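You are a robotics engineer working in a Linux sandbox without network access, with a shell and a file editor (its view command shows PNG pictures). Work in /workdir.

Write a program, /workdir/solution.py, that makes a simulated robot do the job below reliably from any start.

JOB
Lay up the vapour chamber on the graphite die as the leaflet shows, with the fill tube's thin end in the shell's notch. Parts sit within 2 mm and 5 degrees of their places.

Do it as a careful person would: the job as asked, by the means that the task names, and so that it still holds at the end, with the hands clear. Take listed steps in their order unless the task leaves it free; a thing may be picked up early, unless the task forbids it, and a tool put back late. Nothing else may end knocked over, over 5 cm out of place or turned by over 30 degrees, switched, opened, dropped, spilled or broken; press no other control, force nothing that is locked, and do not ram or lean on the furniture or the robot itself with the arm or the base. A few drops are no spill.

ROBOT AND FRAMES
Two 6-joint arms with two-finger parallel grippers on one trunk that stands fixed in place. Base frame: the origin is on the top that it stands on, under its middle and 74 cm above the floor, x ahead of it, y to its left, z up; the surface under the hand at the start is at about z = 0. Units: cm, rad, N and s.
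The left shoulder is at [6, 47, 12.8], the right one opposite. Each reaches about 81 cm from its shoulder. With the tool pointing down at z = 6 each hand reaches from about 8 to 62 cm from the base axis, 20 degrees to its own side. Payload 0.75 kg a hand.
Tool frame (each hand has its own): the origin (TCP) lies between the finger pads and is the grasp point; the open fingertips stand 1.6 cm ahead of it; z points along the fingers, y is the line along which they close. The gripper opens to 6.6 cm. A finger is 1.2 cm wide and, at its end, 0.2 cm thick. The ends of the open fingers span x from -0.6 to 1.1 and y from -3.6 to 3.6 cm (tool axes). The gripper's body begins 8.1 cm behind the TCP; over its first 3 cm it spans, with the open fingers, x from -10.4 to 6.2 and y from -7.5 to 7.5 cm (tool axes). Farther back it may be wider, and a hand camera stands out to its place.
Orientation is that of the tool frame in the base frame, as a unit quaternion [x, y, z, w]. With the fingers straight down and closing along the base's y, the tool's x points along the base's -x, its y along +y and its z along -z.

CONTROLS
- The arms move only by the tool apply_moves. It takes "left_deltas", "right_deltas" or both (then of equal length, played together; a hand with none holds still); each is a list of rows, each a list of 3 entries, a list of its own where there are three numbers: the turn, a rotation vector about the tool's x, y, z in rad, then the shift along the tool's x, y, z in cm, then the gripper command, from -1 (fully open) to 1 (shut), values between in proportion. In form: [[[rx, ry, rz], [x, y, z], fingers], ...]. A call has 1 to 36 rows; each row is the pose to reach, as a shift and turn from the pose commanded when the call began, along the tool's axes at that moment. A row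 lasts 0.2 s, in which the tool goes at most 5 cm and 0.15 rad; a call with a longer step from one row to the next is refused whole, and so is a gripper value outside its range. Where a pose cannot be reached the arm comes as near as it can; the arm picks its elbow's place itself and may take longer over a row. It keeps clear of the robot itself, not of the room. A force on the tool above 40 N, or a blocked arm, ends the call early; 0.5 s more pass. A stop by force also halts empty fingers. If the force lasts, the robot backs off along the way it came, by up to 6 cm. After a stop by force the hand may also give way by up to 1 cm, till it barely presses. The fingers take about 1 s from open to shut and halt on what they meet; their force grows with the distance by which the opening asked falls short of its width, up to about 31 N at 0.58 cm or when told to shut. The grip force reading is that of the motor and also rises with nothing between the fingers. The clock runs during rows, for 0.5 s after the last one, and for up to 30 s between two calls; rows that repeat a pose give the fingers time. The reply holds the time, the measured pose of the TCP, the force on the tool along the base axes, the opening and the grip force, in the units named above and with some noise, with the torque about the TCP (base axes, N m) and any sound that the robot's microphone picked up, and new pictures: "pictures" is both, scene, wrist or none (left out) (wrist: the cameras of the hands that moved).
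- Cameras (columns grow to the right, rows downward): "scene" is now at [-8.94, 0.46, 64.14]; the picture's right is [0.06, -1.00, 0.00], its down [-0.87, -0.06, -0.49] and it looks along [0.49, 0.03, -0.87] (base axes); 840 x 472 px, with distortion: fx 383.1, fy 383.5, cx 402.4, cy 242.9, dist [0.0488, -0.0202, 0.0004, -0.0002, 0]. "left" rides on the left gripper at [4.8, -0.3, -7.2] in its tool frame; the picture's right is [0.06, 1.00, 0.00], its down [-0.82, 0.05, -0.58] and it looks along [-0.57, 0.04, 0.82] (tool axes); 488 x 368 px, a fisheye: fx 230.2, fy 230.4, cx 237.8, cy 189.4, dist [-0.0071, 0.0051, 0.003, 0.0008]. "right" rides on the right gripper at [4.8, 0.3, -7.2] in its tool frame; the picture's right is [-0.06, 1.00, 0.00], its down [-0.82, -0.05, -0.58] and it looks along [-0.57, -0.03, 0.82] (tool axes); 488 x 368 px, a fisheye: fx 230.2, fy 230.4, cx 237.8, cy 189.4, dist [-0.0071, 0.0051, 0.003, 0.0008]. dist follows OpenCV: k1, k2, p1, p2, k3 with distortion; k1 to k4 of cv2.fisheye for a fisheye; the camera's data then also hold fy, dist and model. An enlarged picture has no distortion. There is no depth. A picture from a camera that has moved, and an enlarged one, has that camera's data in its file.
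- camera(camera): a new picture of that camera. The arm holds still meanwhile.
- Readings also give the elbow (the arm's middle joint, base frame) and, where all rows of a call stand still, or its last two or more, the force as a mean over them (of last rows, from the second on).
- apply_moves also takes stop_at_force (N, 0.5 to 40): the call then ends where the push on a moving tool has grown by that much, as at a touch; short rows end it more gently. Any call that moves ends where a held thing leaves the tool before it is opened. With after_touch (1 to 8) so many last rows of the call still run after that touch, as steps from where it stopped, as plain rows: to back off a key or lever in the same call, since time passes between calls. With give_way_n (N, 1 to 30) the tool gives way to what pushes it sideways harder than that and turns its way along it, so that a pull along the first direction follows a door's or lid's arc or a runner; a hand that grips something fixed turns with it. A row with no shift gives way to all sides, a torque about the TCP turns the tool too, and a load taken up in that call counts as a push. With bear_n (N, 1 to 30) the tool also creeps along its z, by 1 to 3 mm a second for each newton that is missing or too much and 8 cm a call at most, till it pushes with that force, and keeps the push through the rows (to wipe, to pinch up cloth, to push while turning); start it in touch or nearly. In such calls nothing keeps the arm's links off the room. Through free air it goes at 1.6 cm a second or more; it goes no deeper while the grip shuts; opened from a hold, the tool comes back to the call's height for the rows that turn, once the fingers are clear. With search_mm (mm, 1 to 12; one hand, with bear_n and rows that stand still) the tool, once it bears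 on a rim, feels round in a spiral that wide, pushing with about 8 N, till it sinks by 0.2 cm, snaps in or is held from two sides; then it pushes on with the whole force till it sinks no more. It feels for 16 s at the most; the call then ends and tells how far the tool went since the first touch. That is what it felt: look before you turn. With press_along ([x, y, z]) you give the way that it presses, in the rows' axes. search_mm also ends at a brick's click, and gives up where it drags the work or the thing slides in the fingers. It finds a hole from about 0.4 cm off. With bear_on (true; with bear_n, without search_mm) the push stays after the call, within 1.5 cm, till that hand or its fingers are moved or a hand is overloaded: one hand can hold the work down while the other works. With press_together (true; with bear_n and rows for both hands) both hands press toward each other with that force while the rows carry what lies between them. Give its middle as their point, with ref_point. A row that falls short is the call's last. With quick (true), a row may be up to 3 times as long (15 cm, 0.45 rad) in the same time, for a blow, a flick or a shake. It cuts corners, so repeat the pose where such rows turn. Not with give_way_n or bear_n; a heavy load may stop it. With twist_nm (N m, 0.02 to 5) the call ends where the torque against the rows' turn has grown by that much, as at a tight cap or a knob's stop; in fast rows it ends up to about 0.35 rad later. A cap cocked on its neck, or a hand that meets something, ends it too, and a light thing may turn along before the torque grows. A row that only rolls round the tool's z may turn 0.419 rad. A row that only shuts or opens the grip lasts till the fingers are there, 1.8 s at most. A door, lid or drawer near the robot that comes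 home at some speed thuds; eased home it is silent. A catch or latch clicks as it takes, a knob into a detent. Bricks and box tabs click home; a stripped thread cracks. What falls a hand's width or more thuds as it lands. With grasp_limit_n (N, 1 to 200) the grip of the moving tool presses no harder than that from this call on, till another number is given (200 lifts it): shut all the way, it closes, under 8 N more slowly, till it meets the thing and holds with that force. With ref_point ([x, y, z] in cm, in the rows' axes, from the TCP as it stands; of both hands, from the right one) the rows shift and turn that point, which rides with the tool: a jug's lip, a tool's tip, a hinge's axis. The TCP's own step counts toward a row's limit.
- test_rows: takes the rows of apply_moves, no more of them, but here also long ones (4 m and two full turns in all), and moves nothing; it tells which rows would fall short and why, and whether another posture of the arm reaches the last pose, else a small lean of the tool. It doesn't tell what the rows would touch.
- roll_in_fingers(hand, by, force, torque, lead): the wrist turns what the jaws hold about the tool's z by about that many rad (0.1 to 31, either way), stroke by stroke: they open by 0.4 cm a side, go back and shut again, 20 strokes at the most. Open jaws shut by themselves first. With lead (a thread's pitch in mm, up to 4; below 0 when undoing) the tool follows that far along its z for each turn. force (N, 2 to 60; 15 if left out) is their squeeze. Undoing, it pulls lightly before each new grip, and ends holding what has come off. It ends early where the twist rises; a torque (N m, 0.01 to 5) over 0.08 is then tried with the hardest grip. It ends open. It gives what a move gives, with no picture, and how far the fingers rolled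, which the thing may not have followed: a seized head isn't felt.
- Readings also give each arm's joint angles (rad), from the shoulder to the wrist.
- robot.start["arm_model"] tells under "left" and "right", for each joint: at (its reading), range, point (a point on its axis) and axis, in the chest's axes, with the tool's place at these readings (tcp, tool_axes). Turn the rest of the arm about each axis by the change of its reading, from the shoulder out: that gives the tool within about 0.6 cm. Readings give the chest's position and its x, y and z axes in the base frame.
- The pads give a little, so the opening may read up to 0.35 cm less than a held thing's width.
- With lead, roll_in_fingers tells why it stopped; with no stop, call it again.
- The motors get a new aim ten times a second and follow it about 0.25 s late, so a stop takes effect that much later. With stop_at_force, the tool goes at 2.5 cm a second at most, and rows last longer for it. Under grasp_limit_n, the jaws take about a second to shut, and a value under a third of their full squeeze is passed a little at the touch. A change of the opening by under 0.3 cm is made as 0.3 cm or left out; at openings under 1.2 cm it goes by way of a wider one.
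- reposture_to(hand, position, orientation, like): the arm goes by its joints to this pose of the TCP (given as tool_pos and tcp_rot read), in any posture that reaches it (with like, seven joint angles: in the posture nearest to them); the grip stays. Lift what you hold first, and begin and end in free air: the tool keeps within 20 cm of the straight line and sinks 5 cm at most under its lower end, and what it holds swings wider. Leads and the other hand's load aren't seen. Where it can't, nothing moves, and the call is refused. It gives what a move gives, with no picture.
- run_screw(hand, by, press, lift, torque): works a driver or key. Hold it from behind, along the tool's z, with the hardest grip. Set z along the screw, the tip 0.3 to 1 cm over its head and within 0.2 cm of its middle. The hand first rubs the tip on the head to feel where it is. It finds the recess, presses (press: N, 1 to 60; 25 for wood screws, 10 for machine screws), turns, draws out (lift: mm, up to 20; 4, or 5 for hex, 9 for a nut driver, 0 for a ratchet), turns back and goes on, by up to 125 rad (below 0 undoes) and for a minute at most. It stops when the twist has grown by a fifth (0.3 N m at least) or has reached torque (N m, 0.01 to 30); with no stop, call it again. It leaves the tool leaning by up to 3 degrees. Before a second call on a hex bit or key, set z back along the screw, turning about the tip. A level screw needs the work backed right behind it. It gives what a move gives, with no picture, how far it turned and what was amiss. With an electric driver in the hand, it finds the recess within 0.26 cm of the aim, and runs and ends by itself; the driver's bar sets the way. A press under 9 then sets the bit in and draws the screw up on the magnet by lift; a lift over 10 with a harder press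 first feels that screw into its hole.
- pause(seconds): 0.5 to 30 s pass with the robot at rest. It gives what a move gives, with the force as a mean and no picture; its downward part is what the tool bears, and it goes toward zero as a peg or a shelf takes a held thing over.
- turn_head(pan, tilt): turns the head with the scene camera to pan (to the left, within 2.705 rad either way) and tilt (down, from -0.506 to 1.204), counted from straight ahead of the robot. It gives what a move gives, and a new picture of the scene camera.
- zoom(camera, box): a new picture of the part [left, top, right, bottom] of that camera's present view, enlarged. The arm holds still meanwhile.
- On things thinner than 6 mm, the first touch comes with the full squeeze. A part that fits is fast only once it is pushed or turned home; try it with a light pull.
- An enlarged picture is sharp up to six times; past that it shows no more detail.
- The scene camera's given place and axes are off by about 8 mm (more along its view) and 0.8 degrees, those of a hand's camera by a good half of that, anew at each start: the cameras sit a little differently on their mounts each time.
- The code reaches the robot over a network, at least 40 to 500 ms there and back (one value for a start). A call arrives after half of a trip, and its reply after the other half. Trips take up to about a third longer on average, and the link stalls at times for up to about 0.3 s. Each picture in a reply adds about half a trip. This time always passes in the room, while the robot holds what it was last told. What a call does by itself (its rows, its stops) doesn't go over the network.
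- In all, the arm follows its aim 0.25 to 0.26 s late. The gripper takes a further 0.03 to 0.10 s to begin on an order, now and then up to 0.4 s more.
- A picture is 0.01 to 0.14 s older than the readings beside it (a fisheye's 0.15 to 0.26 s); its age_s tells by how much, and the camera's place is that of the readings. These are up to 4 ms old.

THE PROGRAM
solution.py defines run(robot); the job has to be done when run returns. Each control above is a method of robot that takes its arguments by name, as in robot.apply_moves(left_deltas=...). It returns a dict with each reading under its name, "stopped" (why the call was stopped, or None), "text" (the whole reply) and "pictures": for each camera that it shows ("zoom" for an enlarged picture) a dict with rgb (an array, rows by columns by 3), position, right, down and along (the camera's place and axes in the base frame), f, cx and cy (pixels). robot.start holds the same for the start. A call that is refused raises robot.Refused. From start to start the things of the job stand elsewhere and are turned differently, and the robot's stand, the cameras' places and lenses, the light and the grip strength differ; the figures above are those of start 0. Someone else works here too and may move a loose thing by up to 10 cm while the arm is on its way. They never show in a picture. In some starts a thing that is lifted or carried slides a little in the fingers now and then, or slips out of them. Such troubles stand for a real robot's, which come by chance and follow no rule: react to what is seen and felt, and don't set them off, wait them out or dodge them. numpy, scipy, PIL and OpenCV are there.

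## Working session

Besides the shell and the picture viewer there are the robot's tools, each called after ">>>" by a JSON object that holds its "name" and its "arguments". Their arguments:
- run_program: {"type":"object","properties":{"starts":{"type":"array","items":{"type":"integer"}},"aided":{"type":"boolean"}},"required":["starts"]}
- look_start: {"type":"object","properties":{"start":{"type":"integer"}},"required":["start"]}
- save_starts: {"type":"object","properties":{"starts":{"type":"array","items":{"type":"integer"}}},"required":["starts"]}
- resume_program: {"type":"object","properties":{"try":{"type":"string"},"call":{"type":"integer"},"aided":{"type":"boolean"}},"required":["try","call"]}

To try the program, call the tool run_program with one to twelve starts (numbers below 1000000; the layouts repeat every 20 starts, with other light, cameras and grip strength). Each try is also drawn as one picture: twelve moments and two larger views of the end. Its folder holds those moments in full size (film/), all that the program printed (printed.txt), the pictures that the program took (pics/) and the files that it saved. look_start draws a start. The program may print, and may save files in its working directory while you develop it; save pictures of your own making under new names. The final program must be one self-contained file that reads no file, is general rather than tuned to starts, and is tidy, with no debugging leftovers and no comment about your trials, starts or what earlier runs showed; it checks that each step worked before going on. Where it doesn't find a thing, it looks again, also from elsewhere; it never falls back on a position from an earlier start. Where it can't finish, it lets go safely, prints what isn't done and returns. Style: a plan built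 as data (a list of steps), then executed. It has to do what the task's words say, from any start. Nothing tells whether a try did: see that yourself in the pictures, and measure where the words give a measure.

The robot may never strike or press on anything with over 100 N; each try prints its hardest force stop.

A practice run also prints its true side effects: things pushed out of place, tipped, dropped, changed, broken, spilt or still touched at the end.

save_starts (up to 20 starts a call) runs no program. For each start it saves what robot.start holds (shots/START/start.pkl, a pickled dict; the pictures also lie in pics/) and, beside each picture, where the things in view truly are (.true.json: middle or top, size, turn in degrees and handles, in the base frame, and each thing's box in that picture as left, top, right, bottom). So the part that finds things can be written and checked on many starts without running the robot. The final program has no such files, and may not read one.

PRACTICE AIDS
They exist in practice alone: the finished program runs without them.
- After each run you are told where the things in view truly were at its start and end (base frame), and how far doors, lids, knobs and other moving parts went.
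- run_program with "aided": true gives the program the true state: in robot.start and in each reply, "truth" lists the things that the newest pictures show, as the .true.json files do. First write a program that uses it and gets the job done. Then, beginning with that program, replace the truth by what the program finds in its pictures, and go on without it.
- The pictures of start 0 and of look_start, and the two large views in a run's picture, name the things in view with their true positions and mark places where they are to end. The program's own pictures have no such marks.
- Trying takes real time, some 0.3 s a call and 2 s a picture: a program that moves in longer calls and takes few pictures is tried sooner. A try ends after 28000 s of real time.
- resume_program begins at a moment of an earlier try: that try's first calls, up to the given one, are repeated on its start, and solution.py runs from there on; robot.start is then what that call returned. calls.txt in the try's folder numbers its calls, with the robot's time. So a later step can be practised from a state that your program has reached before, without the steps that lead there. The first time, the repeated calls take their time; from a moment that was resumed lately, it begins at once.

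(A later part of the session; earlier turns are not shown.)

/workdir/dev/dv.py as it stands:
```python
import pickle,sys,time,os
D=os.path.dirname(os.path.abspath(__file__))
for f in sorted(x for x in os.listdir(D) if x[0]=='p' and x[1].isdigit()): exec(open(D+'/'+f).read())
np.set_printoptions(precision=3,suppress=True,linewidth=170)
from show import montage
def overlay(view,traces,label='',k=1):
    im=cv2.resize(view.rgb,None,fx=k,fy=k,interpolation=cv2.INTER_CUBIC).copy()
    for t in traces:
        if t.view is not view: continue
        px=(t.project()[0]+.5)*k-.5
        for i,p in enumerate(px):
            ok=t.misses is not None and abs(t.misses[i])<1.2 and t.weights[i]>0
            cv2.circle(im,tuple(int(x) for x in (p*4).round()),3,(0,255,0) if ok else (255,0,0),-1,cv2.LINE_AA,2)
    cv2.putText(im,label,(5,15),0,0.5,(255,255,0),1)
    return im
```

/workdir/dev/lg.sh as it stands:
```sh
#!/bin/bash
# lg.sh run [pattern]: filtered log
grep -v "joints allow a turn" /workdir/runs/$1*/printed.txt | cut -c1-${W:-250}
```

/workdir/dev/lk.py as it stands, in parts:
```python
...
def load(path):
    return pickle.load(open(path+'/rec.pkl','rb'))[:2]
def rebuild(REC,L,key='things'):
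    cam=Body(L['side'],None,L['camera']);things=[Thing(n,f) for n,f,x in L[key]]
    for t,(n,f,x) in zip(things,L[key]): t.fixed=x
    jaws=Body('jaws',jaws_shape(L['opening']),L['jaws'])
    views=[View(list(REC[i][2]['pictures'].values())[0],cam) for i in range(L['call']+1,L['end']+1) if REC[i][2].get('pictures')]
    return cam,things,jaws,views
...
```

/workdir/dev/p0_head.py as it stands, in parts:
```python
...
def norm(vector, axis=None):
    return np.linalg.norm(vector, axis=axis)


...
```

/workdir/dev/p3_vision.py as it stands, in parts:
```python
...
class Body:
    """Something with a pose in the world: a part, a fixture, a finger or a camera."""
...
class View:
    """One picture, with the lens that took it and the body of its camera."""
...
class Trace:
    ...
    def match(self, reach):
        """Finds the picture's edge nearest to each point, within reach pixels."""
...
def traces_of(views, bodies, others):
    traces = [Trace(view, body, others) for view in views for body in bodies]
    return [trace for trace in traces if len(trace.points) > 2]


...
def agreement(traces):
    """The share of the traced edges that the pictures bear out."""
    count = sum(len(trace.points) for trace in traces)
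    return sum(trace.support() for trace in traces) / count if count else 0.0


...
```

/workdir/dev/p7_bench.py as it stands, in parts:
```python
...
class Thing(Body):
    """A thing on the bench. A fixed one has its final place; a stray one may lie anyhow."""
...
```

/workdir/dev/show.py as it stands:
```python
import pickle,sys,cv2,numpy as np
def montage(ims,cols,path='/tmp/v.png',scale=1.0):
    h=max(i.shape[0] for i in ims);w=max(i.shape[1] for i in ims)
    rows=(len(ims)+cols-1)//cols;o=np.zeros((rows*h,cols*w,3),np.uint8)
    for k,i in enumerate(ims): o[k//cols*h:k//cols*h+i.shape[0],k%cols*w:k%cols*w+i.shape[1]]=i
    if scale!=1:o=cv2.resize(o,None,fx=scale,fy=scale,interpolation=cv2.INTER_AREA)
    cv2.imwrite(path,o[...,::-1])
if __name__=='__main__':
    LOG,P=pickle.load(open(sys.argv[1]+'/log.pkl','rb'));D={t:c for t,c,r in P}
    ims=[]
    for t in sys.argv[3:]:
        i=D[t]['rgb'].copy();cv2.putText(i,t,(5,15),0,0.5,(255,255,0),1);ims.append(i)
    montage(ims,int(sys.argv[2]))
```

```bash
cd /workdir/dev; grep -m3 "joints allow" ../runs/013_start0/printed.txt; grep -c . ../runs/013_start0/calls.txt; ls ../runs/013_start0 ../runs; df -h /workdir | tail -1
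```

```text
[1 3] TEXT apply_moves ["left joints allow a turn about the tool's z of: [2.967, -2.967]"]
[3 7] TEXT apply_moves ["right joints allow a turn about the tool's z of: [2.967, -2.967]"]
[18 26] TEXT apply_moves ["left joints allow a turn about the tool's z of: [2.967, -2.967]"]
482
../runs:
002_start0
003_start0
004_start0
005_start0
006_start0
007_start0
008_start0
008_start7
009_start0
010_start0
010_start5
011_start0
011_start5
012_start0
012_start5
013_start0
013_start1
013_start2
013_start5

../runs/013_start0:
calls.txt
film
film.png
pics
printed.txt
rec.pkl
solution.py
/dev/vda        252G  2.7G   79G   4% /
```

```bash
cd /workdir/dev; W=230 ./lg.sh 013_start1 | awk '/PICK sheet/,0' | head -90; grep -n "left the\|leaves\|slip" ../runs/013_start1/printed.txt | head
```

```text
[285 425] PICK sheet left cost 0.07 tool z in part [ 0.  0. -1.] at [32.79 32.21  1.8 ] 
[286 429]    shift 4.20 [ 0.2  0.6 42.3] mm [ 0.3 -0.1 -0.1] deg F [-6.3, -13.9, -5.7]
[291 440] look l [33.19 31.96 11.63] innov [ 2.6 -2.9 -2.5] mm [-0.9  0.8 -0.5] deg  ribb:0.41 shee:0.67  2.2s
[294 443] look l [32.61 32.33  4.96] innov [-1.4  0.4 -0.2] mm [ 0.1 -0.1  0. ] deg  ribb:0.36 shee:0.67  2.0s
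[295 447]    stroke [-1.6 -0.3 -0.8] mm [-0.2  0.4  0.2] deg
[297 447] look l [32.63 32.16  2.7 ] innov [ 0.3 -0.1  0.2] mm [-0.1 -0.1  0. ] deg  ribb:0.31 shee:0.69  2.2s
[298 451]    stroke [-0.9 -0.5 -2. ] mm [ 0.1  0.2 -0.3] deg
[299 453]    stroke [ 0.4 -0.4  0.4] mm [0.  0.1 0.2] deg
[301 457]    grip 0.0 -> 5.18 12.7 [-0.2  0.1 -0.3] mm [0. 0. 0.] deg
[301 457] PLACE closing sheet on the pins [34.54  5.35  4.21]
[302 460]    shift 7.55 [-0.2 -0.2 76. ] mm [-0.2 -0.2 -0.2] deg F [0.6, 1.1, -7.1]
[303 463] STOPPED stopped in row 8 (left hand): the held thing left the tool; the commanded pose is now the measured one
closing sheet on the pins: stopped in row 8 (left hand): the held thing left the tool; the commanded pose is now the measured one
[303 463] RECOVER {'keep_hold': True}
[304 464] LET GO None
[306 467]    grip 1.1 -> 1.15 0.0 [ 0.8 -1.1  3.8] mm [-0.6 -0.5 -0. ] deg
[307 469]    shift 2.50 [ 0.9 -0.8 33.8] mm [-0.8 -0.8 -0. ] deg F [0.7, 0.1, -5.7]
[316 475]    fit sheet [33.01 17.06  1.92] yaw 117 tilt 3 0.221
[317 475]    fit sheet [36.36  4.99  1.77] yaw 92 tilt 2 0.203
[317 475]    fit sheet [36.12  7.6   1.68] yaw 91 tilt 3 -0.174
[317 475]   thing die [34.55  5.34  0.01] -89.1 tilt 0  fixed
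[317 475]   thing ribbed board [25.24 28.31  0.01] 117.6 tilt 0  
[317 475]   thing pegged board [18.42 -9.84 -0.  ] 114.9 tilt 0  
[317 475] recover failed TypeError("can't multiply sequence by non-int of type 'numpy.bool'")
Traceback (most recent call last):
  File "solution.py", line 1594, in run
    try: _run(Tap(robot))
         ~~~~^^^^^^^^^^^^
  File "solution.py", line 1497, in run
    while left and job.do(left[0]):
                   ~~~~~~^^^^^^^^^
  File "solution.py", line 1489, in do
    self.recover(keep_hold=count % 3 > 0)
    ~~~~~~~~~~~~^^^^^^^^^^^^^^^^^^^^^^^^^
  File "solution.py", line 1525, in <lambda>
    f=getattr(cls,name);g=lambda *a,**k:w(f,*a,**k);setattr(cls,name,staticmethod(g) if static else g)
                                        ~^^^^^^^^^^
  File "solution.py", line 1576, in _
    try: return f(j,**k)
                ~^^^^^^^
  File "solution.py", line 1477, in recover
    self.survey()
    ~~~~~~~~~~~^^
  File "solution.py", line 1284, in survey
    self.bench.survey()
    ~~~~~~~~~~~~~~~~~^^
  File "solution.py", line 1525, in <lambda>
    f=getattr(cls,name);g=lambda *a,**k:w(f,*a,**k);setattr(cls,name,staticmethod(g) if static else g)
                                        ~^^^^^^^^^^
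  File "solution.py", line 1535, in _
    for t in b.things: say('  thing',t.name,t.position,round(np.degrees(yaw_of(t.frame)),1),'tilt %.0f'%np.degrees(tilt_of(t.frame)),'STRAY'*t.stray,'fixed'*t.fixed)
                                                                                                                                                     ~~~~~~~^~~~~~~~
TypeError: can't multiply sequence by non-int of type 'numpy.bool'

[317 475] real 614 s
391:[303 463] STOPPED stopped in row 8 (left hand): the held thing left the tool; the commanded pose is now the measured one
392:[303 463] TEXT apply_moves ["left joints allow a turn about the tool's z of: [2.443, -3.491]", 'stopped in row 8 (left hand): the held thing left the tool; the commanded pose is now the measured one']
393:closing sheet on the pins: stopped in row 8 (left hand): the held thing left the tool; the commanded pose is now the measured one
```

```bash
cd /workdir/dev; W=230 ./lg.sh 013_start1 | grep -B14 -A6 "is not where it was" | head -60
```

```text
[145 214] look l [34.75  5.45  9.01] innov [-0.4  0.3  0.5] mm [-0.5  0.2 -0.5] deg  die:0.84 shel:0.44 wick:0.46 ring:0.53 hold [ 0.08  0.   -0.04] d [ 1.1 -0.2 -0.2] mm [ 0.1  0.6 -0. ] deg MISS [ 1.5  2.2 52.2] mm [ 0.   0.7 -0
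[147 219]    stroke [ 0.7 -0.6 -0.6] mm [0.1 0.2 0.2] deg
[149 219] look l [34.7   5.19  5.44] innov [ 0.3  0.2 -0.4] mm [ 0.1 -0.   0.2] deg  shel:0.07 wick:0.27 ring:0.52 hold [ 0.09  0.   -0.05] d [ 0.  0. -0.] mm [ 0.2 -0.4 -0. ] deg MISS [ 1.  -0.4 16.5] mm [-0.2  0.1  0.4] deg 2.4s
[150 223]    stroke [-0.3 -0.2  0.7] mm [-0.3 -0.2 -0.1] deg
[152 223] look l [34.58  5.18  4.74] innov [ 0.1 -0.3 -0.2] mm [-0.1 -0.1  0. ] deg  wick:0.25 ring:0.48 hold [ 0.09  0.01 -0.05] d [ 0.   0.  -0.1] mm [-0.1 -0.2  0. ] deg MISS [-0.2 -0.4  9.6] mm [-0.6 -0.5 -0. ] deg 2.6s
[153 227]    shift -0.77 [ 0.9 -0.2 -6.3] mm [-0.  -0.1  0.1] deg F [0.6, -0.8, 4.9]
[155 227] look l [34.66  5.2   4.01] innov [-0.2  0.4 -1. ] mm [ 0.1  0.  -0. ] deg  ring:0.44 hold [ 0.15  0.   -0.1 ] d [ 0.6 -0.  -0.5] mm [ 0.1 17.  -0. ] deg MISS [0.3 0.4 2.7] mm [15.   6.5  0.1] deg 7.5s
[156 230]    shift 0.93 [-0.1 -0.2  6.4] mm [ 0.1  0.1 -0.1] deg F [-0.1, -0.6, -5.9]
[157 233]    stroke [-0.3  0.9 -0.2] mm [0.1 0.  0.1] deg
[158 235]    stroke [0.7 0.2 0.6] mm [-0.1  0.1 -0.3] deg
[159 237]    stroke [ 0.4 -0.1  0.1] mm [-0.   0.1 -0.2] deg
[161 237] look l [34.69  5.09  4.83] innov [ 0.1 -0.5  1.2] mm [0.2 0.1 0. ] deg  shel:0.38 wick:0.38 ring:0.54 hold [ 0.19  0.01 -0.19] d [ 0.4  0.  -0.8] mm [-0.1 -3.   0. ] deg MISS [ 0.2  0.1 10.9] mm [-2.5 -1.  -0.1] deg 2.7s
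[162 240]    shift -0.74 [ 0.3 -0.6 -5.9] mm [ 0.1 -0.  -0.5] deg F [-1.0, -0.7, 5.1]
[164 240] look l [34.72  5.02  4.24] innov [-0. -0.  0.] mm [ 0. -0.  0.] deg  hold [ 0.26  0.   -0.21] d [ 0.8 -0.  -0.3] mm [ 0.4 12.8 -0.1] deg MISS [0.2 0.2 4.9] mm [ 9.2  4.4 -0.6] deg 4.4s
ring on post 2: the die is not where it was
[164 240] RECOVER {'keep_hold': True}
[166 247]    shift 7.95 [-1.  -1.2 78.6] mm [ 0.1  0.2 -0.5] deg F [-0.1, 0.2, -6.1]
[167 248] PLACE ring on post 2 [34.57  5.31  3.81]
[170 249] look l [34.5   4.87  9.36] innov [-1.1  0.4  0.6] mm [ 0.3 -0.7  0.2] deg  die:0.39 shel:0.34 wick:0.50 ring:0.68 hold [ 0.3   0.   -0.28] d [ 0.4 -0.  -0.7] mm [-0.   0.3  0. ] deg MISS [-2.3 -0.6 55.8] mm [ 1.1 -0.5 -0
[172 255]    stroke [ 0.  -0.4  0.4] mm [0.2 0.1 0. ] deg
[174 255] look l [34.87  4.92  5.56] innov [ 1.3  0.3 -0.1] mm [ 0.   0.2 -0.1] deg  shel:0.13 wick:0.45 ring:0.53 hold [ 0.3  -0.   -0.29] d [ 0. -0. -0.] mm [ 0.1 -0.1 -0. ] deg MISS [ 1.3 -0.1 17.8] mm [ 0.   0.3 -0.1] deg 2.6s
```

```bash
cd /workdir/dev; cat lk.py; export OMP_NUM_THREADS=1 OPENBLAS_NUM_THREADS=1; python lk.py 013_start1 145 149 152 155 z; W=230 ./lg.sh 013_start1 | grep "VERIFY\|PICK"
```

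```text
from dv import *
def load(path):
    return pickle.load(open(path+'/rec.pkl','rb'))[:2]
def rebuild(REC,L,key='things'):
    cam=Body(L['side'],None,L['camera']);things=[Thing(n,f) for n,f,x in L[key]]
    for t,(n,f,x) in zip(things,L[key]): t.fixed=x
    jaws=Body('jaws',jaws_shape(L['opening']),L['jaws'])
    views=[View(list(REC[i][2]['pictures'].values())[0],cam) for i in range(L['call']+1,L['end']+1) if REC[i][2].get('pictures')]
    return cam,things,jaws,views
if __name__=='__main__':
    import glob
    REC,LOOKS=load(glob.glob('../runs/'+sys.argv[1]+'*')[0]);ims=[];raw='raw' in sys.argv;only='z' in sys.argv
    for a in sys.argv[2:]:
        if not a.isdigit(): continue
        L=[l for l in LOOKS if l['end']==int(a)][0];cam,things,jaws,views=rebuild(REC,L)
        for v in views[only:]:
            tr=traces_of([v],things+[jaws],things+[jaws])
            for t in tr: t.match(2)
            ims.append(overlay(v,[] if raw else tr,a))
    montage(ims,min(4,len(ims)))
[17 9] PICK shell left cost 0.04 tool z in part [ 0.  0. -1.] at [17.65 24.35  1.81] 
[57 81] VERIFY shell True evidence 0.45 [ 0.3 -0.4 -0.4] mm [0.  0.2 0.2] deg
[57 81] PICK wick left cost 0.05 tool z in part [ 0.  0. -1.] at [25.24 28.27  1.8 ] 
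[93 136] VERIFY wick True evidence 0.35 [ 0.3 -0.7 -0.9] mm [-0.4  0.3  0.4] deg
[93 136] PICK ring left cost 0.03 tool z in part [ 0.  0. -1.] at [18.92 -4.6   1.8 ] 
[127 184] VERIFY ring True evidence 0.34 [ 0.4 -0.1  1.2] mm [ 0.1 -0.4  0. ] deg
[127 184] PICK ring left cost 1.22 tool z in part [-0.2   0.   -0.98] at [20.86 -8.72  1.8 ] 
[188 275] VERIFY ring True evidence 0.35 [-0.6  0.4  1.8] mm [ 0.4 -0.5  0. ] deg
[188 275] PICK ring right cost 0.66 tool z in part [ 0.  0. -1.] at [ 22.79 -12.84   1.8 ] 
[239 358] VERIFY ring True evidence 0.33 [ 0.  -0.4 -0.1] mm [0.  0.1 0. ] deg
[239 358] PICK tube right cost 0.24 tool z in part [ 0.  0. -1.] at [ 17.96 -12.64   2.2 ] 
[285 425] VERIFY tube True evidence 0.42 [ 0.6  0.5 -0.4] mm [-0.   0.9  0.1] deg
[285 425] PICK sheet left cost 0.07 tool z in part [ 0.  0. -1.] at [32.79 32.21  1.8 ] 
```

View /tmp/v.png

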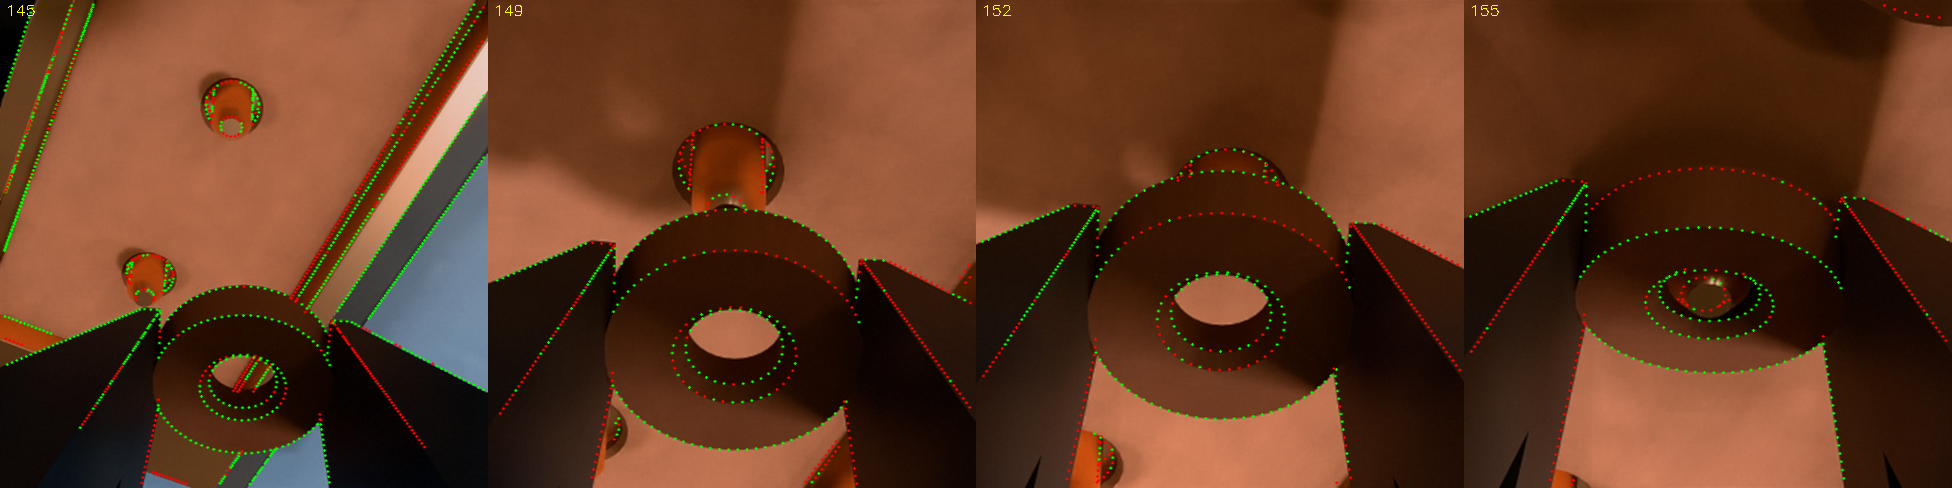

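```bash
cd /workdir/dev; cat dv.py; export OMP_NUM_THREADS=1 OPENBLAS_NUM_THREADS=1; cat > sv.py <<'E'
from dv import *
import glob
REC,LOOKS,SURV=pickle.load(open(glob.glob('../runs/'+sys.argv[1]+'*')[0]+'/rec.pkl','rb'))
S=SURV[int(sys.argv[2])];eye=Body('scene',None,S['eye']);things=[Thing(n,f) for n,f,x in S['things']]
ims=[]
for i in range(S['call']+1,S['end']+1):
    if REC[i][2].get('pictures'):
        v=View(list(REC[i][2]['pictures'].values())[0],eye);tr=traces_of([v],things,things)
        for t in tr:t.match(2)
        ims.append(overlay(v,[] if 'raw' in sys.argv else tr,str(i)))
montage(ims,min(3,len(ims)))
E
python sv.py 013_start1 -1
```

```text
import pickle,sys,time,os
D=os.path.dirname(os.path.abspath(__file__))
for f in sorted(x for x in os.listdir(D) if x[0]=='p' and x[1].isdigit()): exec(open(D+'/'+f).read())
np.set_printoptions(precision=3,suppress=True,linewidth=170)
from show import montage
def overlay(view,traces,label='',k=1):
    im=cv2.resize(view.rgb,None,fx=k,fy=k,interpolation=cv2.INTER_CUBIC).copy()
    for t in traces:
        if t.view is not view: continue
        px=(t.project()[0]+.5)*k-.5
        for i,p in enumerate(px):
            ok=t.misses is not None and abs(t.misses[i])<1.2 and t.weights[i]>0
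            cv2.circle(im,tuple(int(x) for x in (p*4).round()),3,(0,255,0) if ok else (255,0,0),-1,cv2.LINE_AA,2)
    cv2.putText(im,label,(5,15),0,0.5,(255,255,0),1)
    return im
```

View /tmp/v.png

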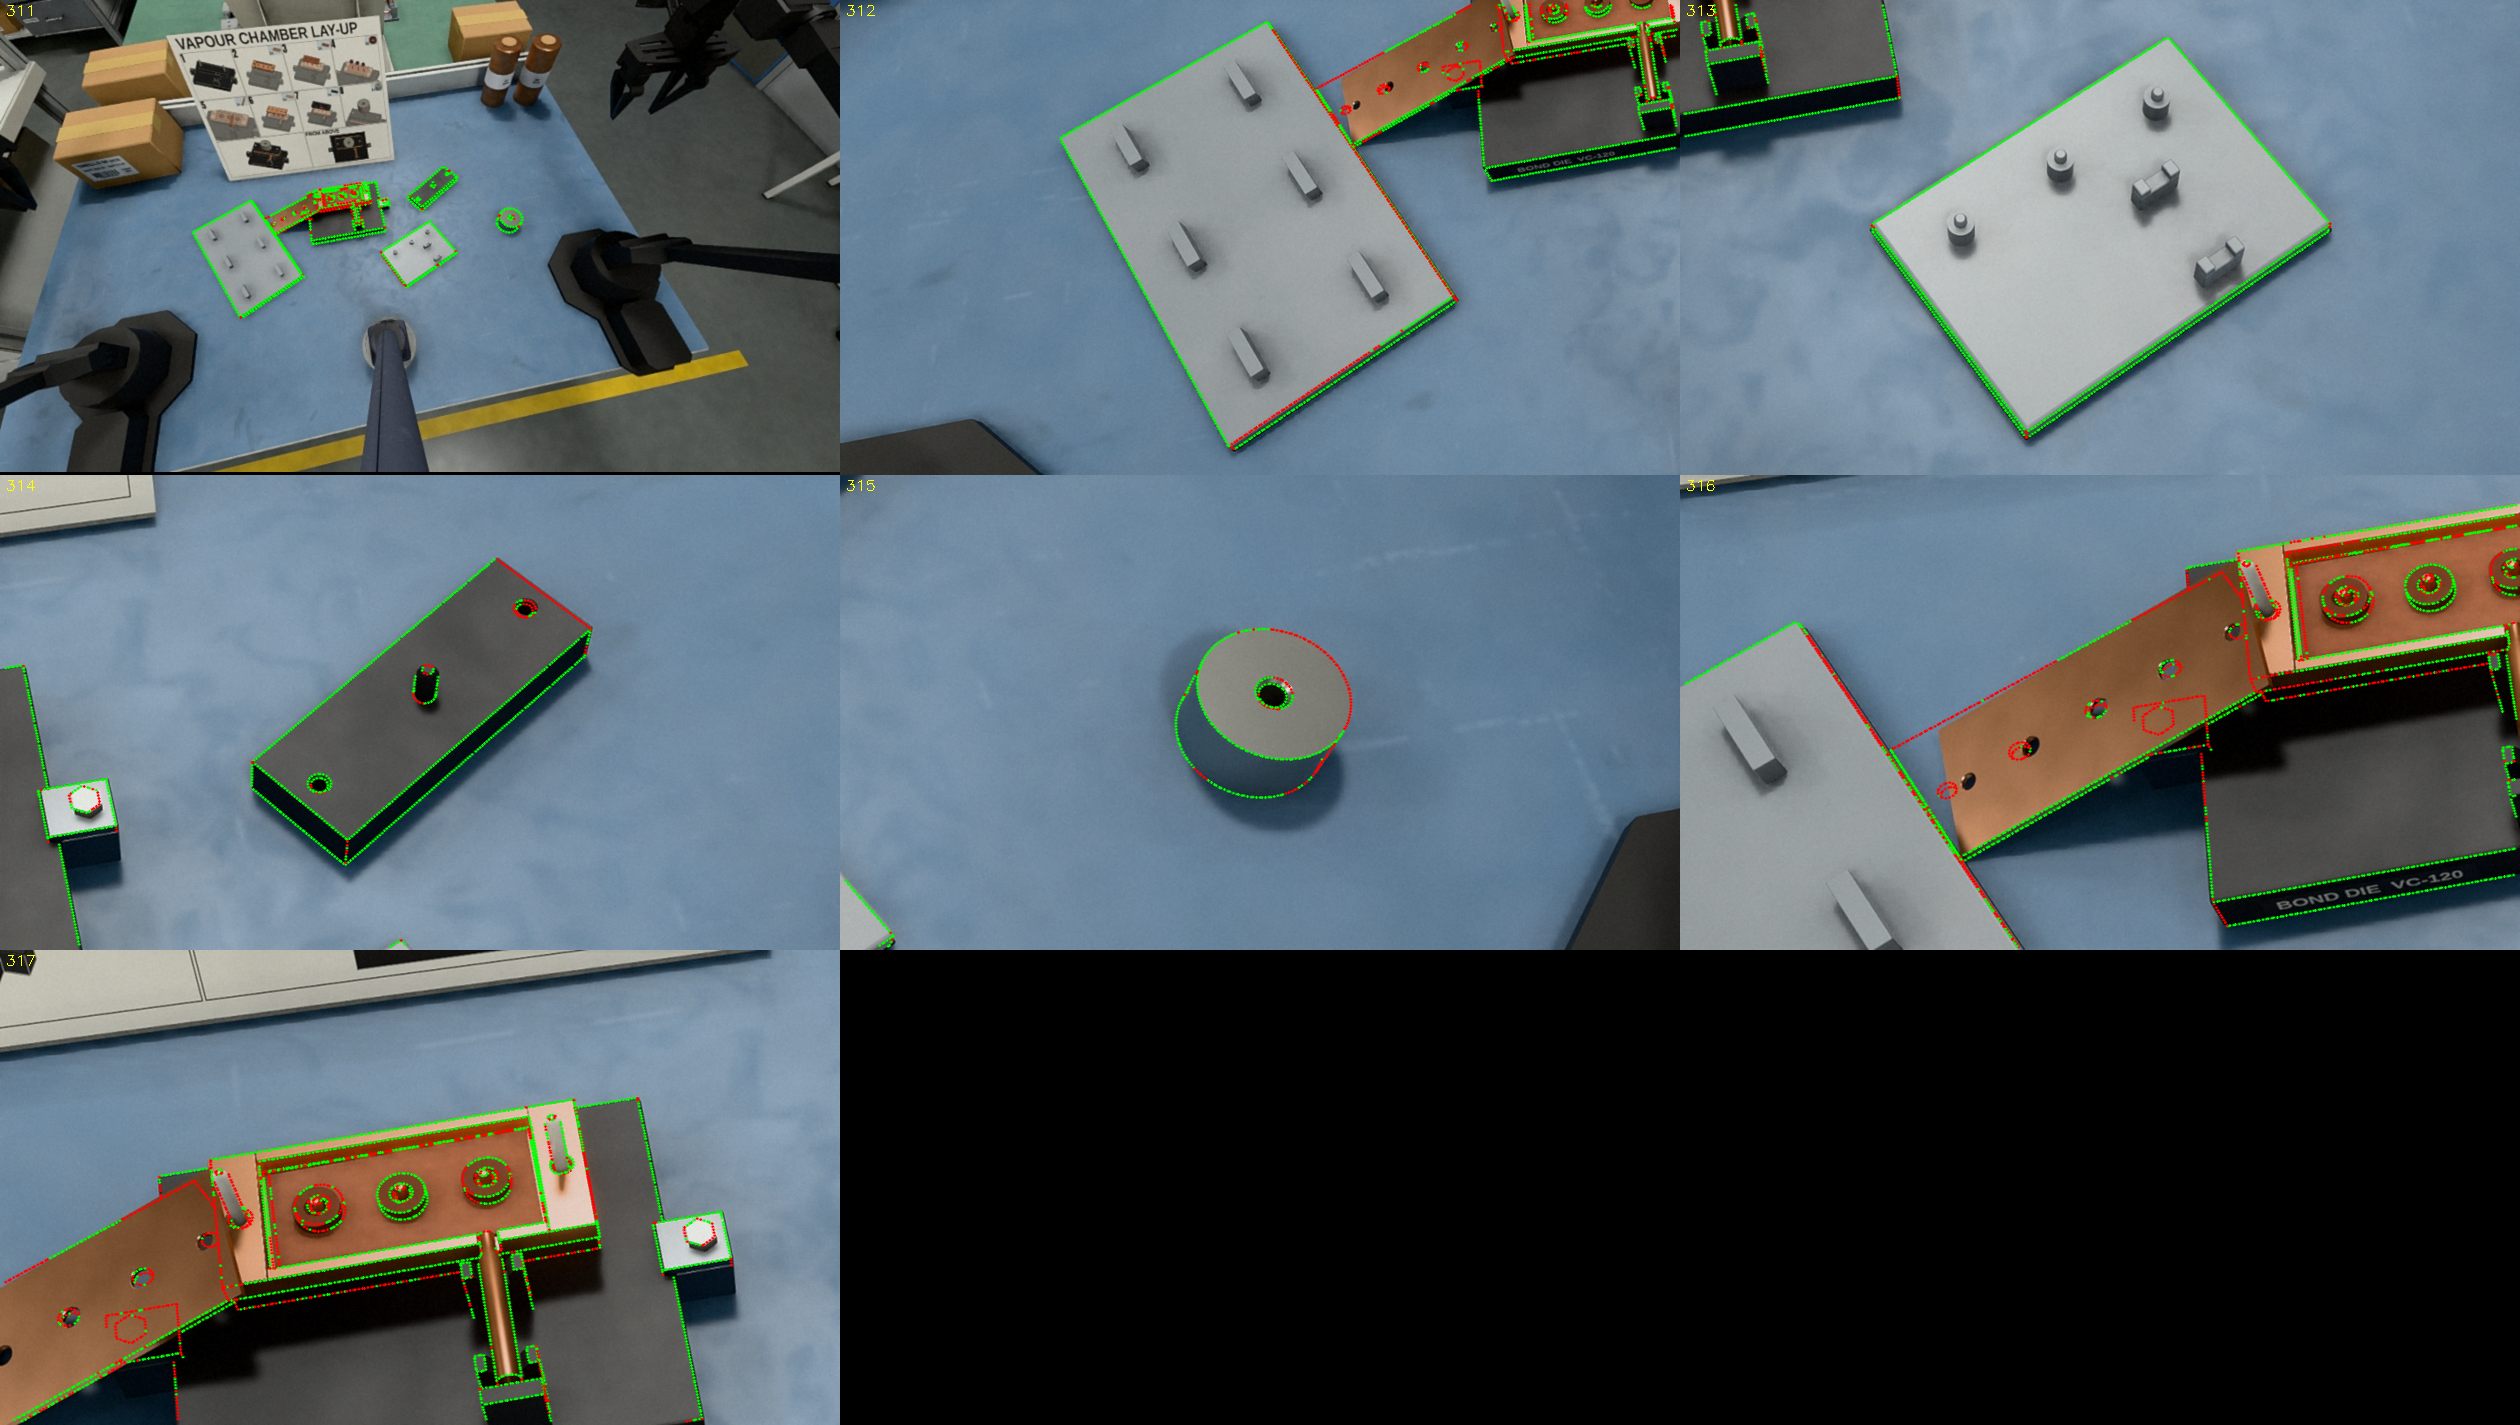

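```bash
cd /workdir/dev; export OMP_NUM_THREADS=1 OPENBLAS_NUM_THREADS=1; cat > st1.py <<'E'
from lk import *
import glob
for r in sys.argv[1:]:
    REC,LOOKS=load(glob.glob('../runs/'+r+'*')[0]);out=[]
    for L in LOOKS:
        if L['held'] is None or norm(L['jaws'][:2,3]-L['things'][0][1][:2,3])>9: continue
        cam,things,jaws,views=rebuild(REC,L)
        tr=traces_of(views,[t for t in things if t.fixed],things+[jaws])
        for t in tr: t.match(1.5)
        out.append('%d%s:%.2f/%.2f'%(L['end'],things[L['held']].name[:2],agreement(tr),agreement([t for t in tr if t.view is views[0]])))
    print(r,' '.join(out))
E
(python st1.py 013_start0 013_start1 > /tmp/a.txt &  python st1.py 013_start2 013_start5 > /tmp/b.txt; wait); cat /tmp/a.txt /tmp/b.txt
```

```text
013_start0 33sh:0.66/0.65 37sh:0.63/0.65 40sh:0.54/0.54 43sh:0.59/0.62 46sh:0.63/0.59 49sh:0.69/0.64 52sh:0.70/0.66 74wi:0.45/0.41 78wi:0.62/0.50 82wi:0.65/0.62 86wi:0.69/0.63 110ri:0.44/0.58 114ri:0.50/0.54 122ri:0.49/0.56 125ri:0.53/0.57 135ri:0.52/0.55 138ri:0.55/0.57 163ri:0.42/0.38 167ri:0.52/0.54 170ri:0.48/0.47 173ri:0.55/0.56 176ri:0.54/0.56 200ri:0.38/0.44 204ri:0.46/0.50 207ri:0.33/0.33 210ri:0.51/0.52 215ri:0.45/0.47 218ri:0.49/0.51 242tu:0.44/0.52 246tu:0.41/0.36 249tu:0.41/0.38 252tu:0.39/0.38 279sh:0.51/0.34 283sh:0.51/0.54 286sh:0.48/0.49 289sh:0.55/0.54 292sh:0.54/0.52 295sh:0.57/0.55 319bl:0.44/0.19 325bl:0.42/0.23 333bl:0.44/0.36 336bl:0.45/0.43 339bl:0.60/0.60 342bl:0.59/0.58 366we:0.49/0.52 373we:0.52/0.50 379we:0.51/0.50 382we:0.52/0.49 385we:0.53/0.52 388we:0.53/0.53 391we:0.53/0.52 394we:0.52/0.52 397we:0.52/0.52 400we:0.52/0.53 403we:0.52/0.52 406we:0.51/0.52 409we:0.52/0.52 412we:0.51/0.52 415we:0.52/0.52 418we:0.52/0.52 421we:0.52/0.52 424we:0.52/0.53 427we:0.51/0.52 434we:0.41/0.20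 442we:0.61/0.58 445we:0.52/0.38 448we:0.54/0.49 451we:0.51/0.53 454we:0.51/0.52 459we:0.55/0.55 462we:0.54/0.53 465we:0.50/0.52 468we:0.49/0.53 471we:0.51/0.53 474we:0.51/0.55
013_start1 33sh:0.67/0.64 37sh:0.63/0.65 40sh:0.60/0.62 43sh:0.60/0.67 46sh:0.64/0.63 49sh:0.72/0.70 52sh:0.72/0.68 75wi:0.65/0.63 79wi:0.69/0.58 85wi:0.63/0.63 88wi:0.63/0.60 110ri:0.55/0.58 114ri:0.56/0.59 117ri:0.61/0.63 120ri:0.55/0.58 145ri:0.54/0.59 149ri:0.58/0.62 152ri:0.61/0.64 155ri:0.59/0.61 161ri:0.51/0.53 164ri:0.49/0.52 170ri:0.44/0.52 174ri:0.46/0.51 178ri:0.49/0.51 181ri:0.50/0.53 207ri:0.52/0.59 214ri:0.59/0.61 217ri:0.59/0.62 220ri:0.63/0.64 224ri:0.60/0.62 229ri:0.62/0.63 232ri:0.61/0.62 256tu:0.53/0.54 260tu:0.59/0.59 264tu:0.57/0.58 267tu:0.54/0.55 272tu:0.57/0.58 275tu:0.54/0.57 278tu:0.51/0.52
013_start2 33sh:0.39/0.31 37sh:0.62/0.60 41sh:0.64/0.67 44sh:0.66/0.70 47sh:0.63/0.65 50sh:0.64/0.59 53sh:0.69/0.63 56sh:0.72/0.68 78wi:0.59/0.46 82wi:0.68/0.63 89wi:0.70/0.65 92wi:0.67/0.67 116ri:0.33/0.23 120ri:0.61/0.65 130ri:0.60/0.63 138ri:0.56/0.57 143ri:0.59/0.62 149ri:0.52/0.53 173ri:0.34/0.22 178ri:0.58/0.62 188ri:0.46/0.47 191ri:0.54/0.56 199ri:0.57/0.59 202ri:0.53/0.55 205ri:0.62/0.64 230ri:0.38/0.30 234ri:0.53/0.57 240ri:0.42/0.43 243ri:0.63/0.66 247ri:0.40/0.38 250ri:0.54/0.56 254ri:0.39/0.38 257ri:0.55/0.56 281tu:0.38/0.25 285tu:0.54/0.53 290tu:0.56/0.59 293tu:0.55/0.59 296tu:0.60/0.65 322sh:0.62/0.58 326sh:0.56/0.55 331sh:0.50/0.52 334sh:0.53/0.54 337sh:0.55/0.54 340sh:0.59/0.57
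013_start5 33sh:0.46/0.48 39sh:0.63/0.59 44sh:0.65/0.67 47sh:0.63/0.65 50sh:0.57/0.61 53sh:0.70/0.68 56sh:0.70/0.68 59sh:0.69/0.69 82wi:0.58/0.45 88wi:0.64/0.51 91wi:0.72/0.65 103wi:0.64/0.65 127ri:0.56/0.54 131ri:0.48/0.49 134ri:0.50/0.51 137ri:0.48/0.51 145ri:0.51/0.52 148ri:0.46/0.50 160ri:0.53/0.54 163ri:0.51/0.53 188ri:0.41/0.40 193ri:0.55/0.56 196ri:0.55/0.55 199ri:0.55/0.57 223ri:0.40/0.30 228ri:0.54/0.57 232ri:0.57/0.59 235ri:0.60/0.62 259tu:0.45/0.36 264tu:0.52/0.50 267tu:0.48/0.47 270tu:0.50/0.56 273tu:0.53/0.58 299sh:0.67/0.68 305sh:0.63/0.63 322sh:0.60/0.60 325sh:0.58/0.63 328sh:0.55/0.57 331sh:0.62/0.58 334sh:0.63/0.60 359bl:0.50/0.18 364bl:0.58/0.55 370bl:0.56/0.57 373bl:0.53/0.55 376bl:0.63/0.61 379bl:0.64/0.62 407we:0.62/0.54 414we:0.61/0.61 427we:0.62/0.61 430we:0.61/0.60 433we:0.53/0.49 436we:0.59/0.59 439we:0.58/0.58 442we:0.58/0.59 445we:0.58/0.57 448we:0.59/0.57 451we:0.58/0.56 454we:0.55/0.57 457we:0.56/0.57 460we:0.56/0.56 463we:0.57/0.57 466we:0.58/0.58 469we:0.58/0.58 472we:0.60/0.56 475we:0.61/0.56 483we:0.54/0.43 488we:0.60/0.48 496we:0.63/0.57 499we:0.62/0.55 502we:0.61/0.55 505we:0.61/0.58
```

```bash
cd /workdir/dev; W=240 ./lg.sh 013_start5 | awk '/PICK sheet/,/PICK weight/' | sed 's/innov.*deg  //' | head -90
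```

```text
[280 331] PICK sheet left cost 0.06 tool z in part [ 0.  0. -1.] at [31.49 30.3   1.8 ] 
[281 334]    shift 4.18 [ 0.4  0.9 39.1] mm [-0.2  0.1 -0. ] deg F [0.2, 0.2, -6.2]
[286 342] look l [31.49 30.19 11.85] ribb:0.17 shee:0.68  1.7s
[289 344] look l [31.42 30.41  4.99] ribb:0.41 shee:0.68  1.6s
[290 347]    stroke [-0.8  0.9  0.6] mm [-0.1  0.1  0.2] deg
[292 347] look l [31.39 30.42  2.86] ribb:0.48 shee:0.73  1.6s
[293 349]    stroke [-0.4 -1.2  0.6] mm [ 0.2  0.  -0.3] deg
[295 352]    grip 0.0 -> 5.19 14.5 [-1.6  0.5  0.2] mm [0.2 0.5 0.2] deg
[295 352] PLACE closing sheet on the pins [30.36  0.56  4.2 ]
[296 354]    shift 7.54 [-0.6  0.3 75.2] mm [0.2 0.2 0. ] deg F [-0.1, -0.6, -7.4]
[299 357] look l [30.38  0.57  9.51] die:0.75 shee:0.72 tube:0.36 hold [ 0.07 -0.   -0.08] d [ 0.6 -2.1 -0.1] mm [ 0.7  0.2 -0.1] deg MISS [ 0.2  0.8 53.9] mm [ 0.4  0.6 -0.4] deg 2.4s
[301 360]    stroke [ 1.2  0.9 -3.2] mm [0.1 0.1 0.1] deg
[302 362]    stroke [ 0.2  1.7 -3.7] mm [ 0.4  0.1 -0. ] deg
[303 364]    stroke [-0.8 -0.5  0.3] mm [-0.1  0.1  0.2] deg
[305 364] look l [30.26  0.44  7.92] die:0.73 shee:0.72 hold [ 0.07 -0.   -0.08] d [ 0. -0.  0.] mm [-0.  0.  0.] deg MISS [-1.1 -0.5 37.9] mm [-0.3  0.   0.2] deg 2.1s
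[306 367]    stroke [ 0.5 -1.8  1.6] mm [-0.3 -0.3 -0. ] deg
[307 369]    stroke [0.9 0.7 1. ] mm [ 0.1  0.2 -0.2] deg
[308 371]    stroke [-1.2 -0.8 -0.3] mm [-0.1  0.2  0.2] deg
[309 373]    stroke [ 0.1 -1.2  0.8] mm [ 0.1 -0.  -0.1] deg
[310 375]    stroke [ 0.1  0.8 -0.8] mm [0.  0.2 0. ] deg
[311 376]    stroke [0.6 0.  1.8] mm [-0.  -0.1  0.2] deg
[312 378]    stroke [-0.8  1.6 -3.6] mm [0.2 0.1 0.2] deg
[313 380]    stroke [-1.5 -1.   1.5] mm [ 0.  -0.2 -0. ] deg
[314 382]    stroke [1.2 0.4 1.8] mm [-0.  -0.1  0.1] deg
[315 384]    stroke [-1.2 -0.4  1.2] mm [-0.1  0.1  0.1] deg
[316 386]    stroke [1.4 0.9 0.4] mm [-0.   0.1 -0.2] deg
[317 388]    stroke [ 2.1 -1.   0.2] mm [-0.1 -0.2 -0.1] deg
[318 390]    stroke [ 0.2  1.1 -5.7] mm [0.2 0.2 0.2] deg
[319 392]    stroke [-2.   1.2 -2.4] mm [ 0.4  0.2 -0. ] deg
[320 394]    stroke [ 0.9 -0.8  0.8] mm [-0.2 -0.   0. ] deg
[322 394] look l [30.44  0.41  7.08] die:0.71 shee:0.72 hold [ 0.07 -0.01 -0.07] d [-0. -0.  0.] mm [ 0.  -0.4  0. ] deg MISS [ 0.7 -0.8 29.5] mm [-0.5 -0.  -0. ] deg 2.1s
[323 396]    shift -0.90 [-0.2  0.1 -6.1] mm [-0.2  0.1  0.1] deg F [0.6, -3.3, 4.5]
[325 396] look l [30.41  0.4   6.49] die:0.66 shee:0.73 hold [ 0.07 -0.01 -0.08] d [ 0.   0.  -0.1] mm [-0.   0.7  0. ] deg MISS [ 0.4 -0.9 23.7] mm [-0.  0.  0.] deg 2.2s
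[326 398]    shift -1.30 [-0.2  0.4 -8.8] mm [-0.1 -0.1 -0.1] deg F [1.0, -1.4, 2.6]
[328 398] look l [30.38  0.43  5.59] die:0.68 shee:0.73 hold [ 0.08 -0.   -0.09] d [ 0.1  0.  -0. ] mm [-0.1  0.  -0. ] deg MISS [ 0.2 -0.5 14.8] mm [-0.1 -0.2  0. ] deg 2.7s
[329 400]    shift -1.29 [ -0.3   0.4 -10. ] mm [-0.1 -0.1 -0.1] deg F [1.4, -2.2, 3.0]
[331 400] look l [30.36  0.49  4.6 ] die:0.76 shel:0.51 shee:0.71 ring:0.31 hold [ 0.08 -0.   -0.09] d [-0.  0. -0.] mm [0. 0. 0.] deg MISS [-0.1  0.1  4.9] mm [-0.1 -0.2  0. ] deg 2.4s
[332 402]    shift -0.29 [-0.1  0.2 -0.8] mm [0.1 0.  0. ] deg F [-1.2, 3.6, 1.3]
[334 402] look l [30.35  0.5   4.53] die:0.78 shel:0.47 shee:0.72 ring:0.32 hold [ 0.08 -0.01 -0.09] d [ 0. -0.  0.] mm [-0.1  0.   0. ] deg MISS [-0.2  0.2  4.2] mm [-0.1 -0.2 -0. ] deg 2.4s
[334 402] LET GO [30.34  0.58  4.62]
[336 405]    grip 6.3 -> 6.29 0.1 [-0.5  0.8  0.1] mm [ 0.2  0.1 -0. ] deg
[337 407]    shift 3.30 [ 0.  -0.4 33.9] mm [0.1 0.  0.1] deg F [-0.4, -1.6, -6.1]
[339 407] look l [30.3   0.53  7.92] die:0.76 shel:0.63 shee:0.59 wick:0.47 ring:0.62 tube:0.56  1.8s
[339 407] VERIFY sheet True evidence 1.11 [ 0.2 -0.5 -0. ] mm [ 0.1 -0.4  0.1] deg
[339 407] PICK block right cost 0.09 tool z in part [ 0.  0. -1.] at [ 43.87 -34.44   0.  ] 
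[340 410]    shift 4.08 [-0.1  0.2 42.3] mm [0.2 0.1 0.1] deg F [-4.1, 6.4, -5.0]
[345 417] look r [ 44.05 -34.36  11.79] bloc:0.66  1.5s
[348 419] look r [ 44.08 -34.45   5.82] bloc:0.67  1.5s
[349 422]    stroke [ 1.1 -1.4 -0.3] mm [ 0.2 -0.  -0.1] deg
[351 422] look r [ 44.01 -34.53   2.34] bloc:0.65  1.6s
[352 424]    stroke [-0.3  1.3 -1.3] mm [ 0.1  0.1 -0. ] deg
[353 426]    stroke [ 0.1 -0.2  0.7] mm [-0.1  0.1 -0.3] deg
[355 428]    grip 0.0 -> 4.54 23.6 [-0.  -0.3 -0.4] mm [-0.  0.  0.] deg
[355 428] PLACE pressure block on the pins [30.36  0.56  4.45]
[356 431]    shift 9.34 [-1.6 -0.1 91.5] mm [0.  0.2 0. ] deg F [-0.6, 0.8, -6.7]
[359 436] look r [30.48  0.42 10.03] die:0.64 bloc:0.66 tube:0.75 hold [ 0.04 -0.01  0.71] d [ 0.  -0.4  0.8] mm [ 0.3 -0.3 -0. ] deg MISS [ 1.4 -1.8 48.7] mm [ 0.5 -0.4 -0.1] deg 2.4s
[361 440]    stroke [-1.  -3.  -2.5] mm [-0.3 -0.   0.1] deg
[362 442]    stroke [-1.3  0.1 -1.2] mm [-0.3  0.  -0.1] deg
[364 442] look r [30.15  0.52  8.48] die:0.58 bloc:0.63 tube:0.70 hold [ 0.02 -0.01  0.72] d [-0.2  0.   0.1] mm [-0.2  0.  -0. ] deg MISS [-2.  -0.7 33.1] mm [-0.5  0.3 -0.2] deg 2.0s
[365 445]    stroke [-0.7  0.7 -1.1] mm [-0.1  0.1 -0.2] deg
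[366 447]    stroke [-0.6 -0.6 -1.5] mm [-0.2  0.2  0.1] deg
[367 449]    stroke [ 1.2 -0.3 -1.1] mm [-0.1 -0.   0.2] deg
[368 450]    stroke [-0.1  0.1  0. ] mm [-0.2 -0.1  0.1] deg
[370 450] look r [30.33  0.6   7.83] die:0.53 bloc:0.64 tube:0.69 hold [ 0.04 -0.02  0.71] d [ 0.1 -0.1 -0.1] mm [ 0.4 -0.   0.1] deg MISS [-0.2  0.  26.7] mm [-0.  -0.3  0. ] deg 2.4s
[371 453]    shift -0.90 [ 0.7  0.5 -7.4] mm [ 0.4  0.1 -0. ] deg F [1.9, 2.8, 3.1]
[373 453] look r [30.39  0.65  7.09] die:0.45 bloc:0.63 tube:0.70 hold [ 0.04 -0.02  0.7 ] d [ 0.   0.  -0.1] mm [-0.1  0.   0. ] deg MISS [ 0.5  0.5 19.4] mm [ 0.3 -0.2  0.1] deg 2.4s
[374 455]    shift -1.30 [  0.   -0.1 -11. ] mm [ 0.1 -0.1 -0. ] deg F [-0.3, -1.4, 3.5]
[376 455] look r [30.37  0.67  5.98] die:0.67 shee:0.31 bloc:0.52 tube:0.69 hold [ 0.01 -0.05  0.61] d [-0.3 -0.3 -1. ] mm [ 0.4  1.4 -0.3] deg MISS [0.6 1.1 9.2] mm [-1.  -0.8  0.4] deg 2.4s
[377 457]    shift -0.97 [ 0.2  0.1 -7.6] mm [ 0.3 -0.1 -0. ] deg F [1.3, 2.0, 2.8]
[379 457] look r [30.36  0.67  5.23] die:0.65 shee:0.40 bloc:0.59 tube:0.72 hold [0.03 0.   0.74] d [0.3 0.5 1.3] mm [-0.8 -1.6  0.3] deg MISS [0.1 0.9 0.4] mm [ 0.8 -0.2  0.1] deg 2.7s
[379 457] LET GO [30.37  0.65  4.49]
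[381 460]    grip 5.6 -> 5.64 0.0 [ 0.2 -0.  -0.6] mm [-0.  -0.1  0.1] deg
[382 462]    shift 2.66 [-0.1  1.3 25.1] mm [ 0.  0. -0.] deg F [-0.4, -0.7, -5.1]
[384 462] look r [30.43  0.78  7.71] die:0.66 shel:0.44 shee:0.56 bloc:0.41 tube:0.65  2.1s
[384 462] VERIFY block True evidence 0.42 [ 0.2  0.9 -1.1] mm [1.1 0.3 0.1] deg
[384 462] PICK weight left cost 0.03 tool z in part [ 0.  0. -1.] at [ 9.62 -3.92  0.  ] 
```

```bash
cd /workdir/dev; export OMP_NUM_THREADS=1 OPENBLAS_NUM_THREADS=1; cat q2.py; python q2.py both 013_start5:384 013_start5:407
```

```text
from lk import *
import glob
ims=[]
for a in sys.argv[2:]:
    r,e=a.split(':');REC,LOOKS=load(glob.glob('../runs/'+r+'*')[0])
    L=[l for l in LOOKS if l['end']==int(e)][0];cam,things,jaws,views=rebuild(REC,L);v=views[-1]
    tr=traces_of([v],things+[jaws],things+[jaws])
    for t in tr: t.match(2)
    ims+= [overlay(v,[],a,2),overlay(v,tr,a,2)] if sys.argv[1]=='both' else [overlay(v,tr if sys.argv[1]=='o' else [],a,2)]
montage(ims,2)
```

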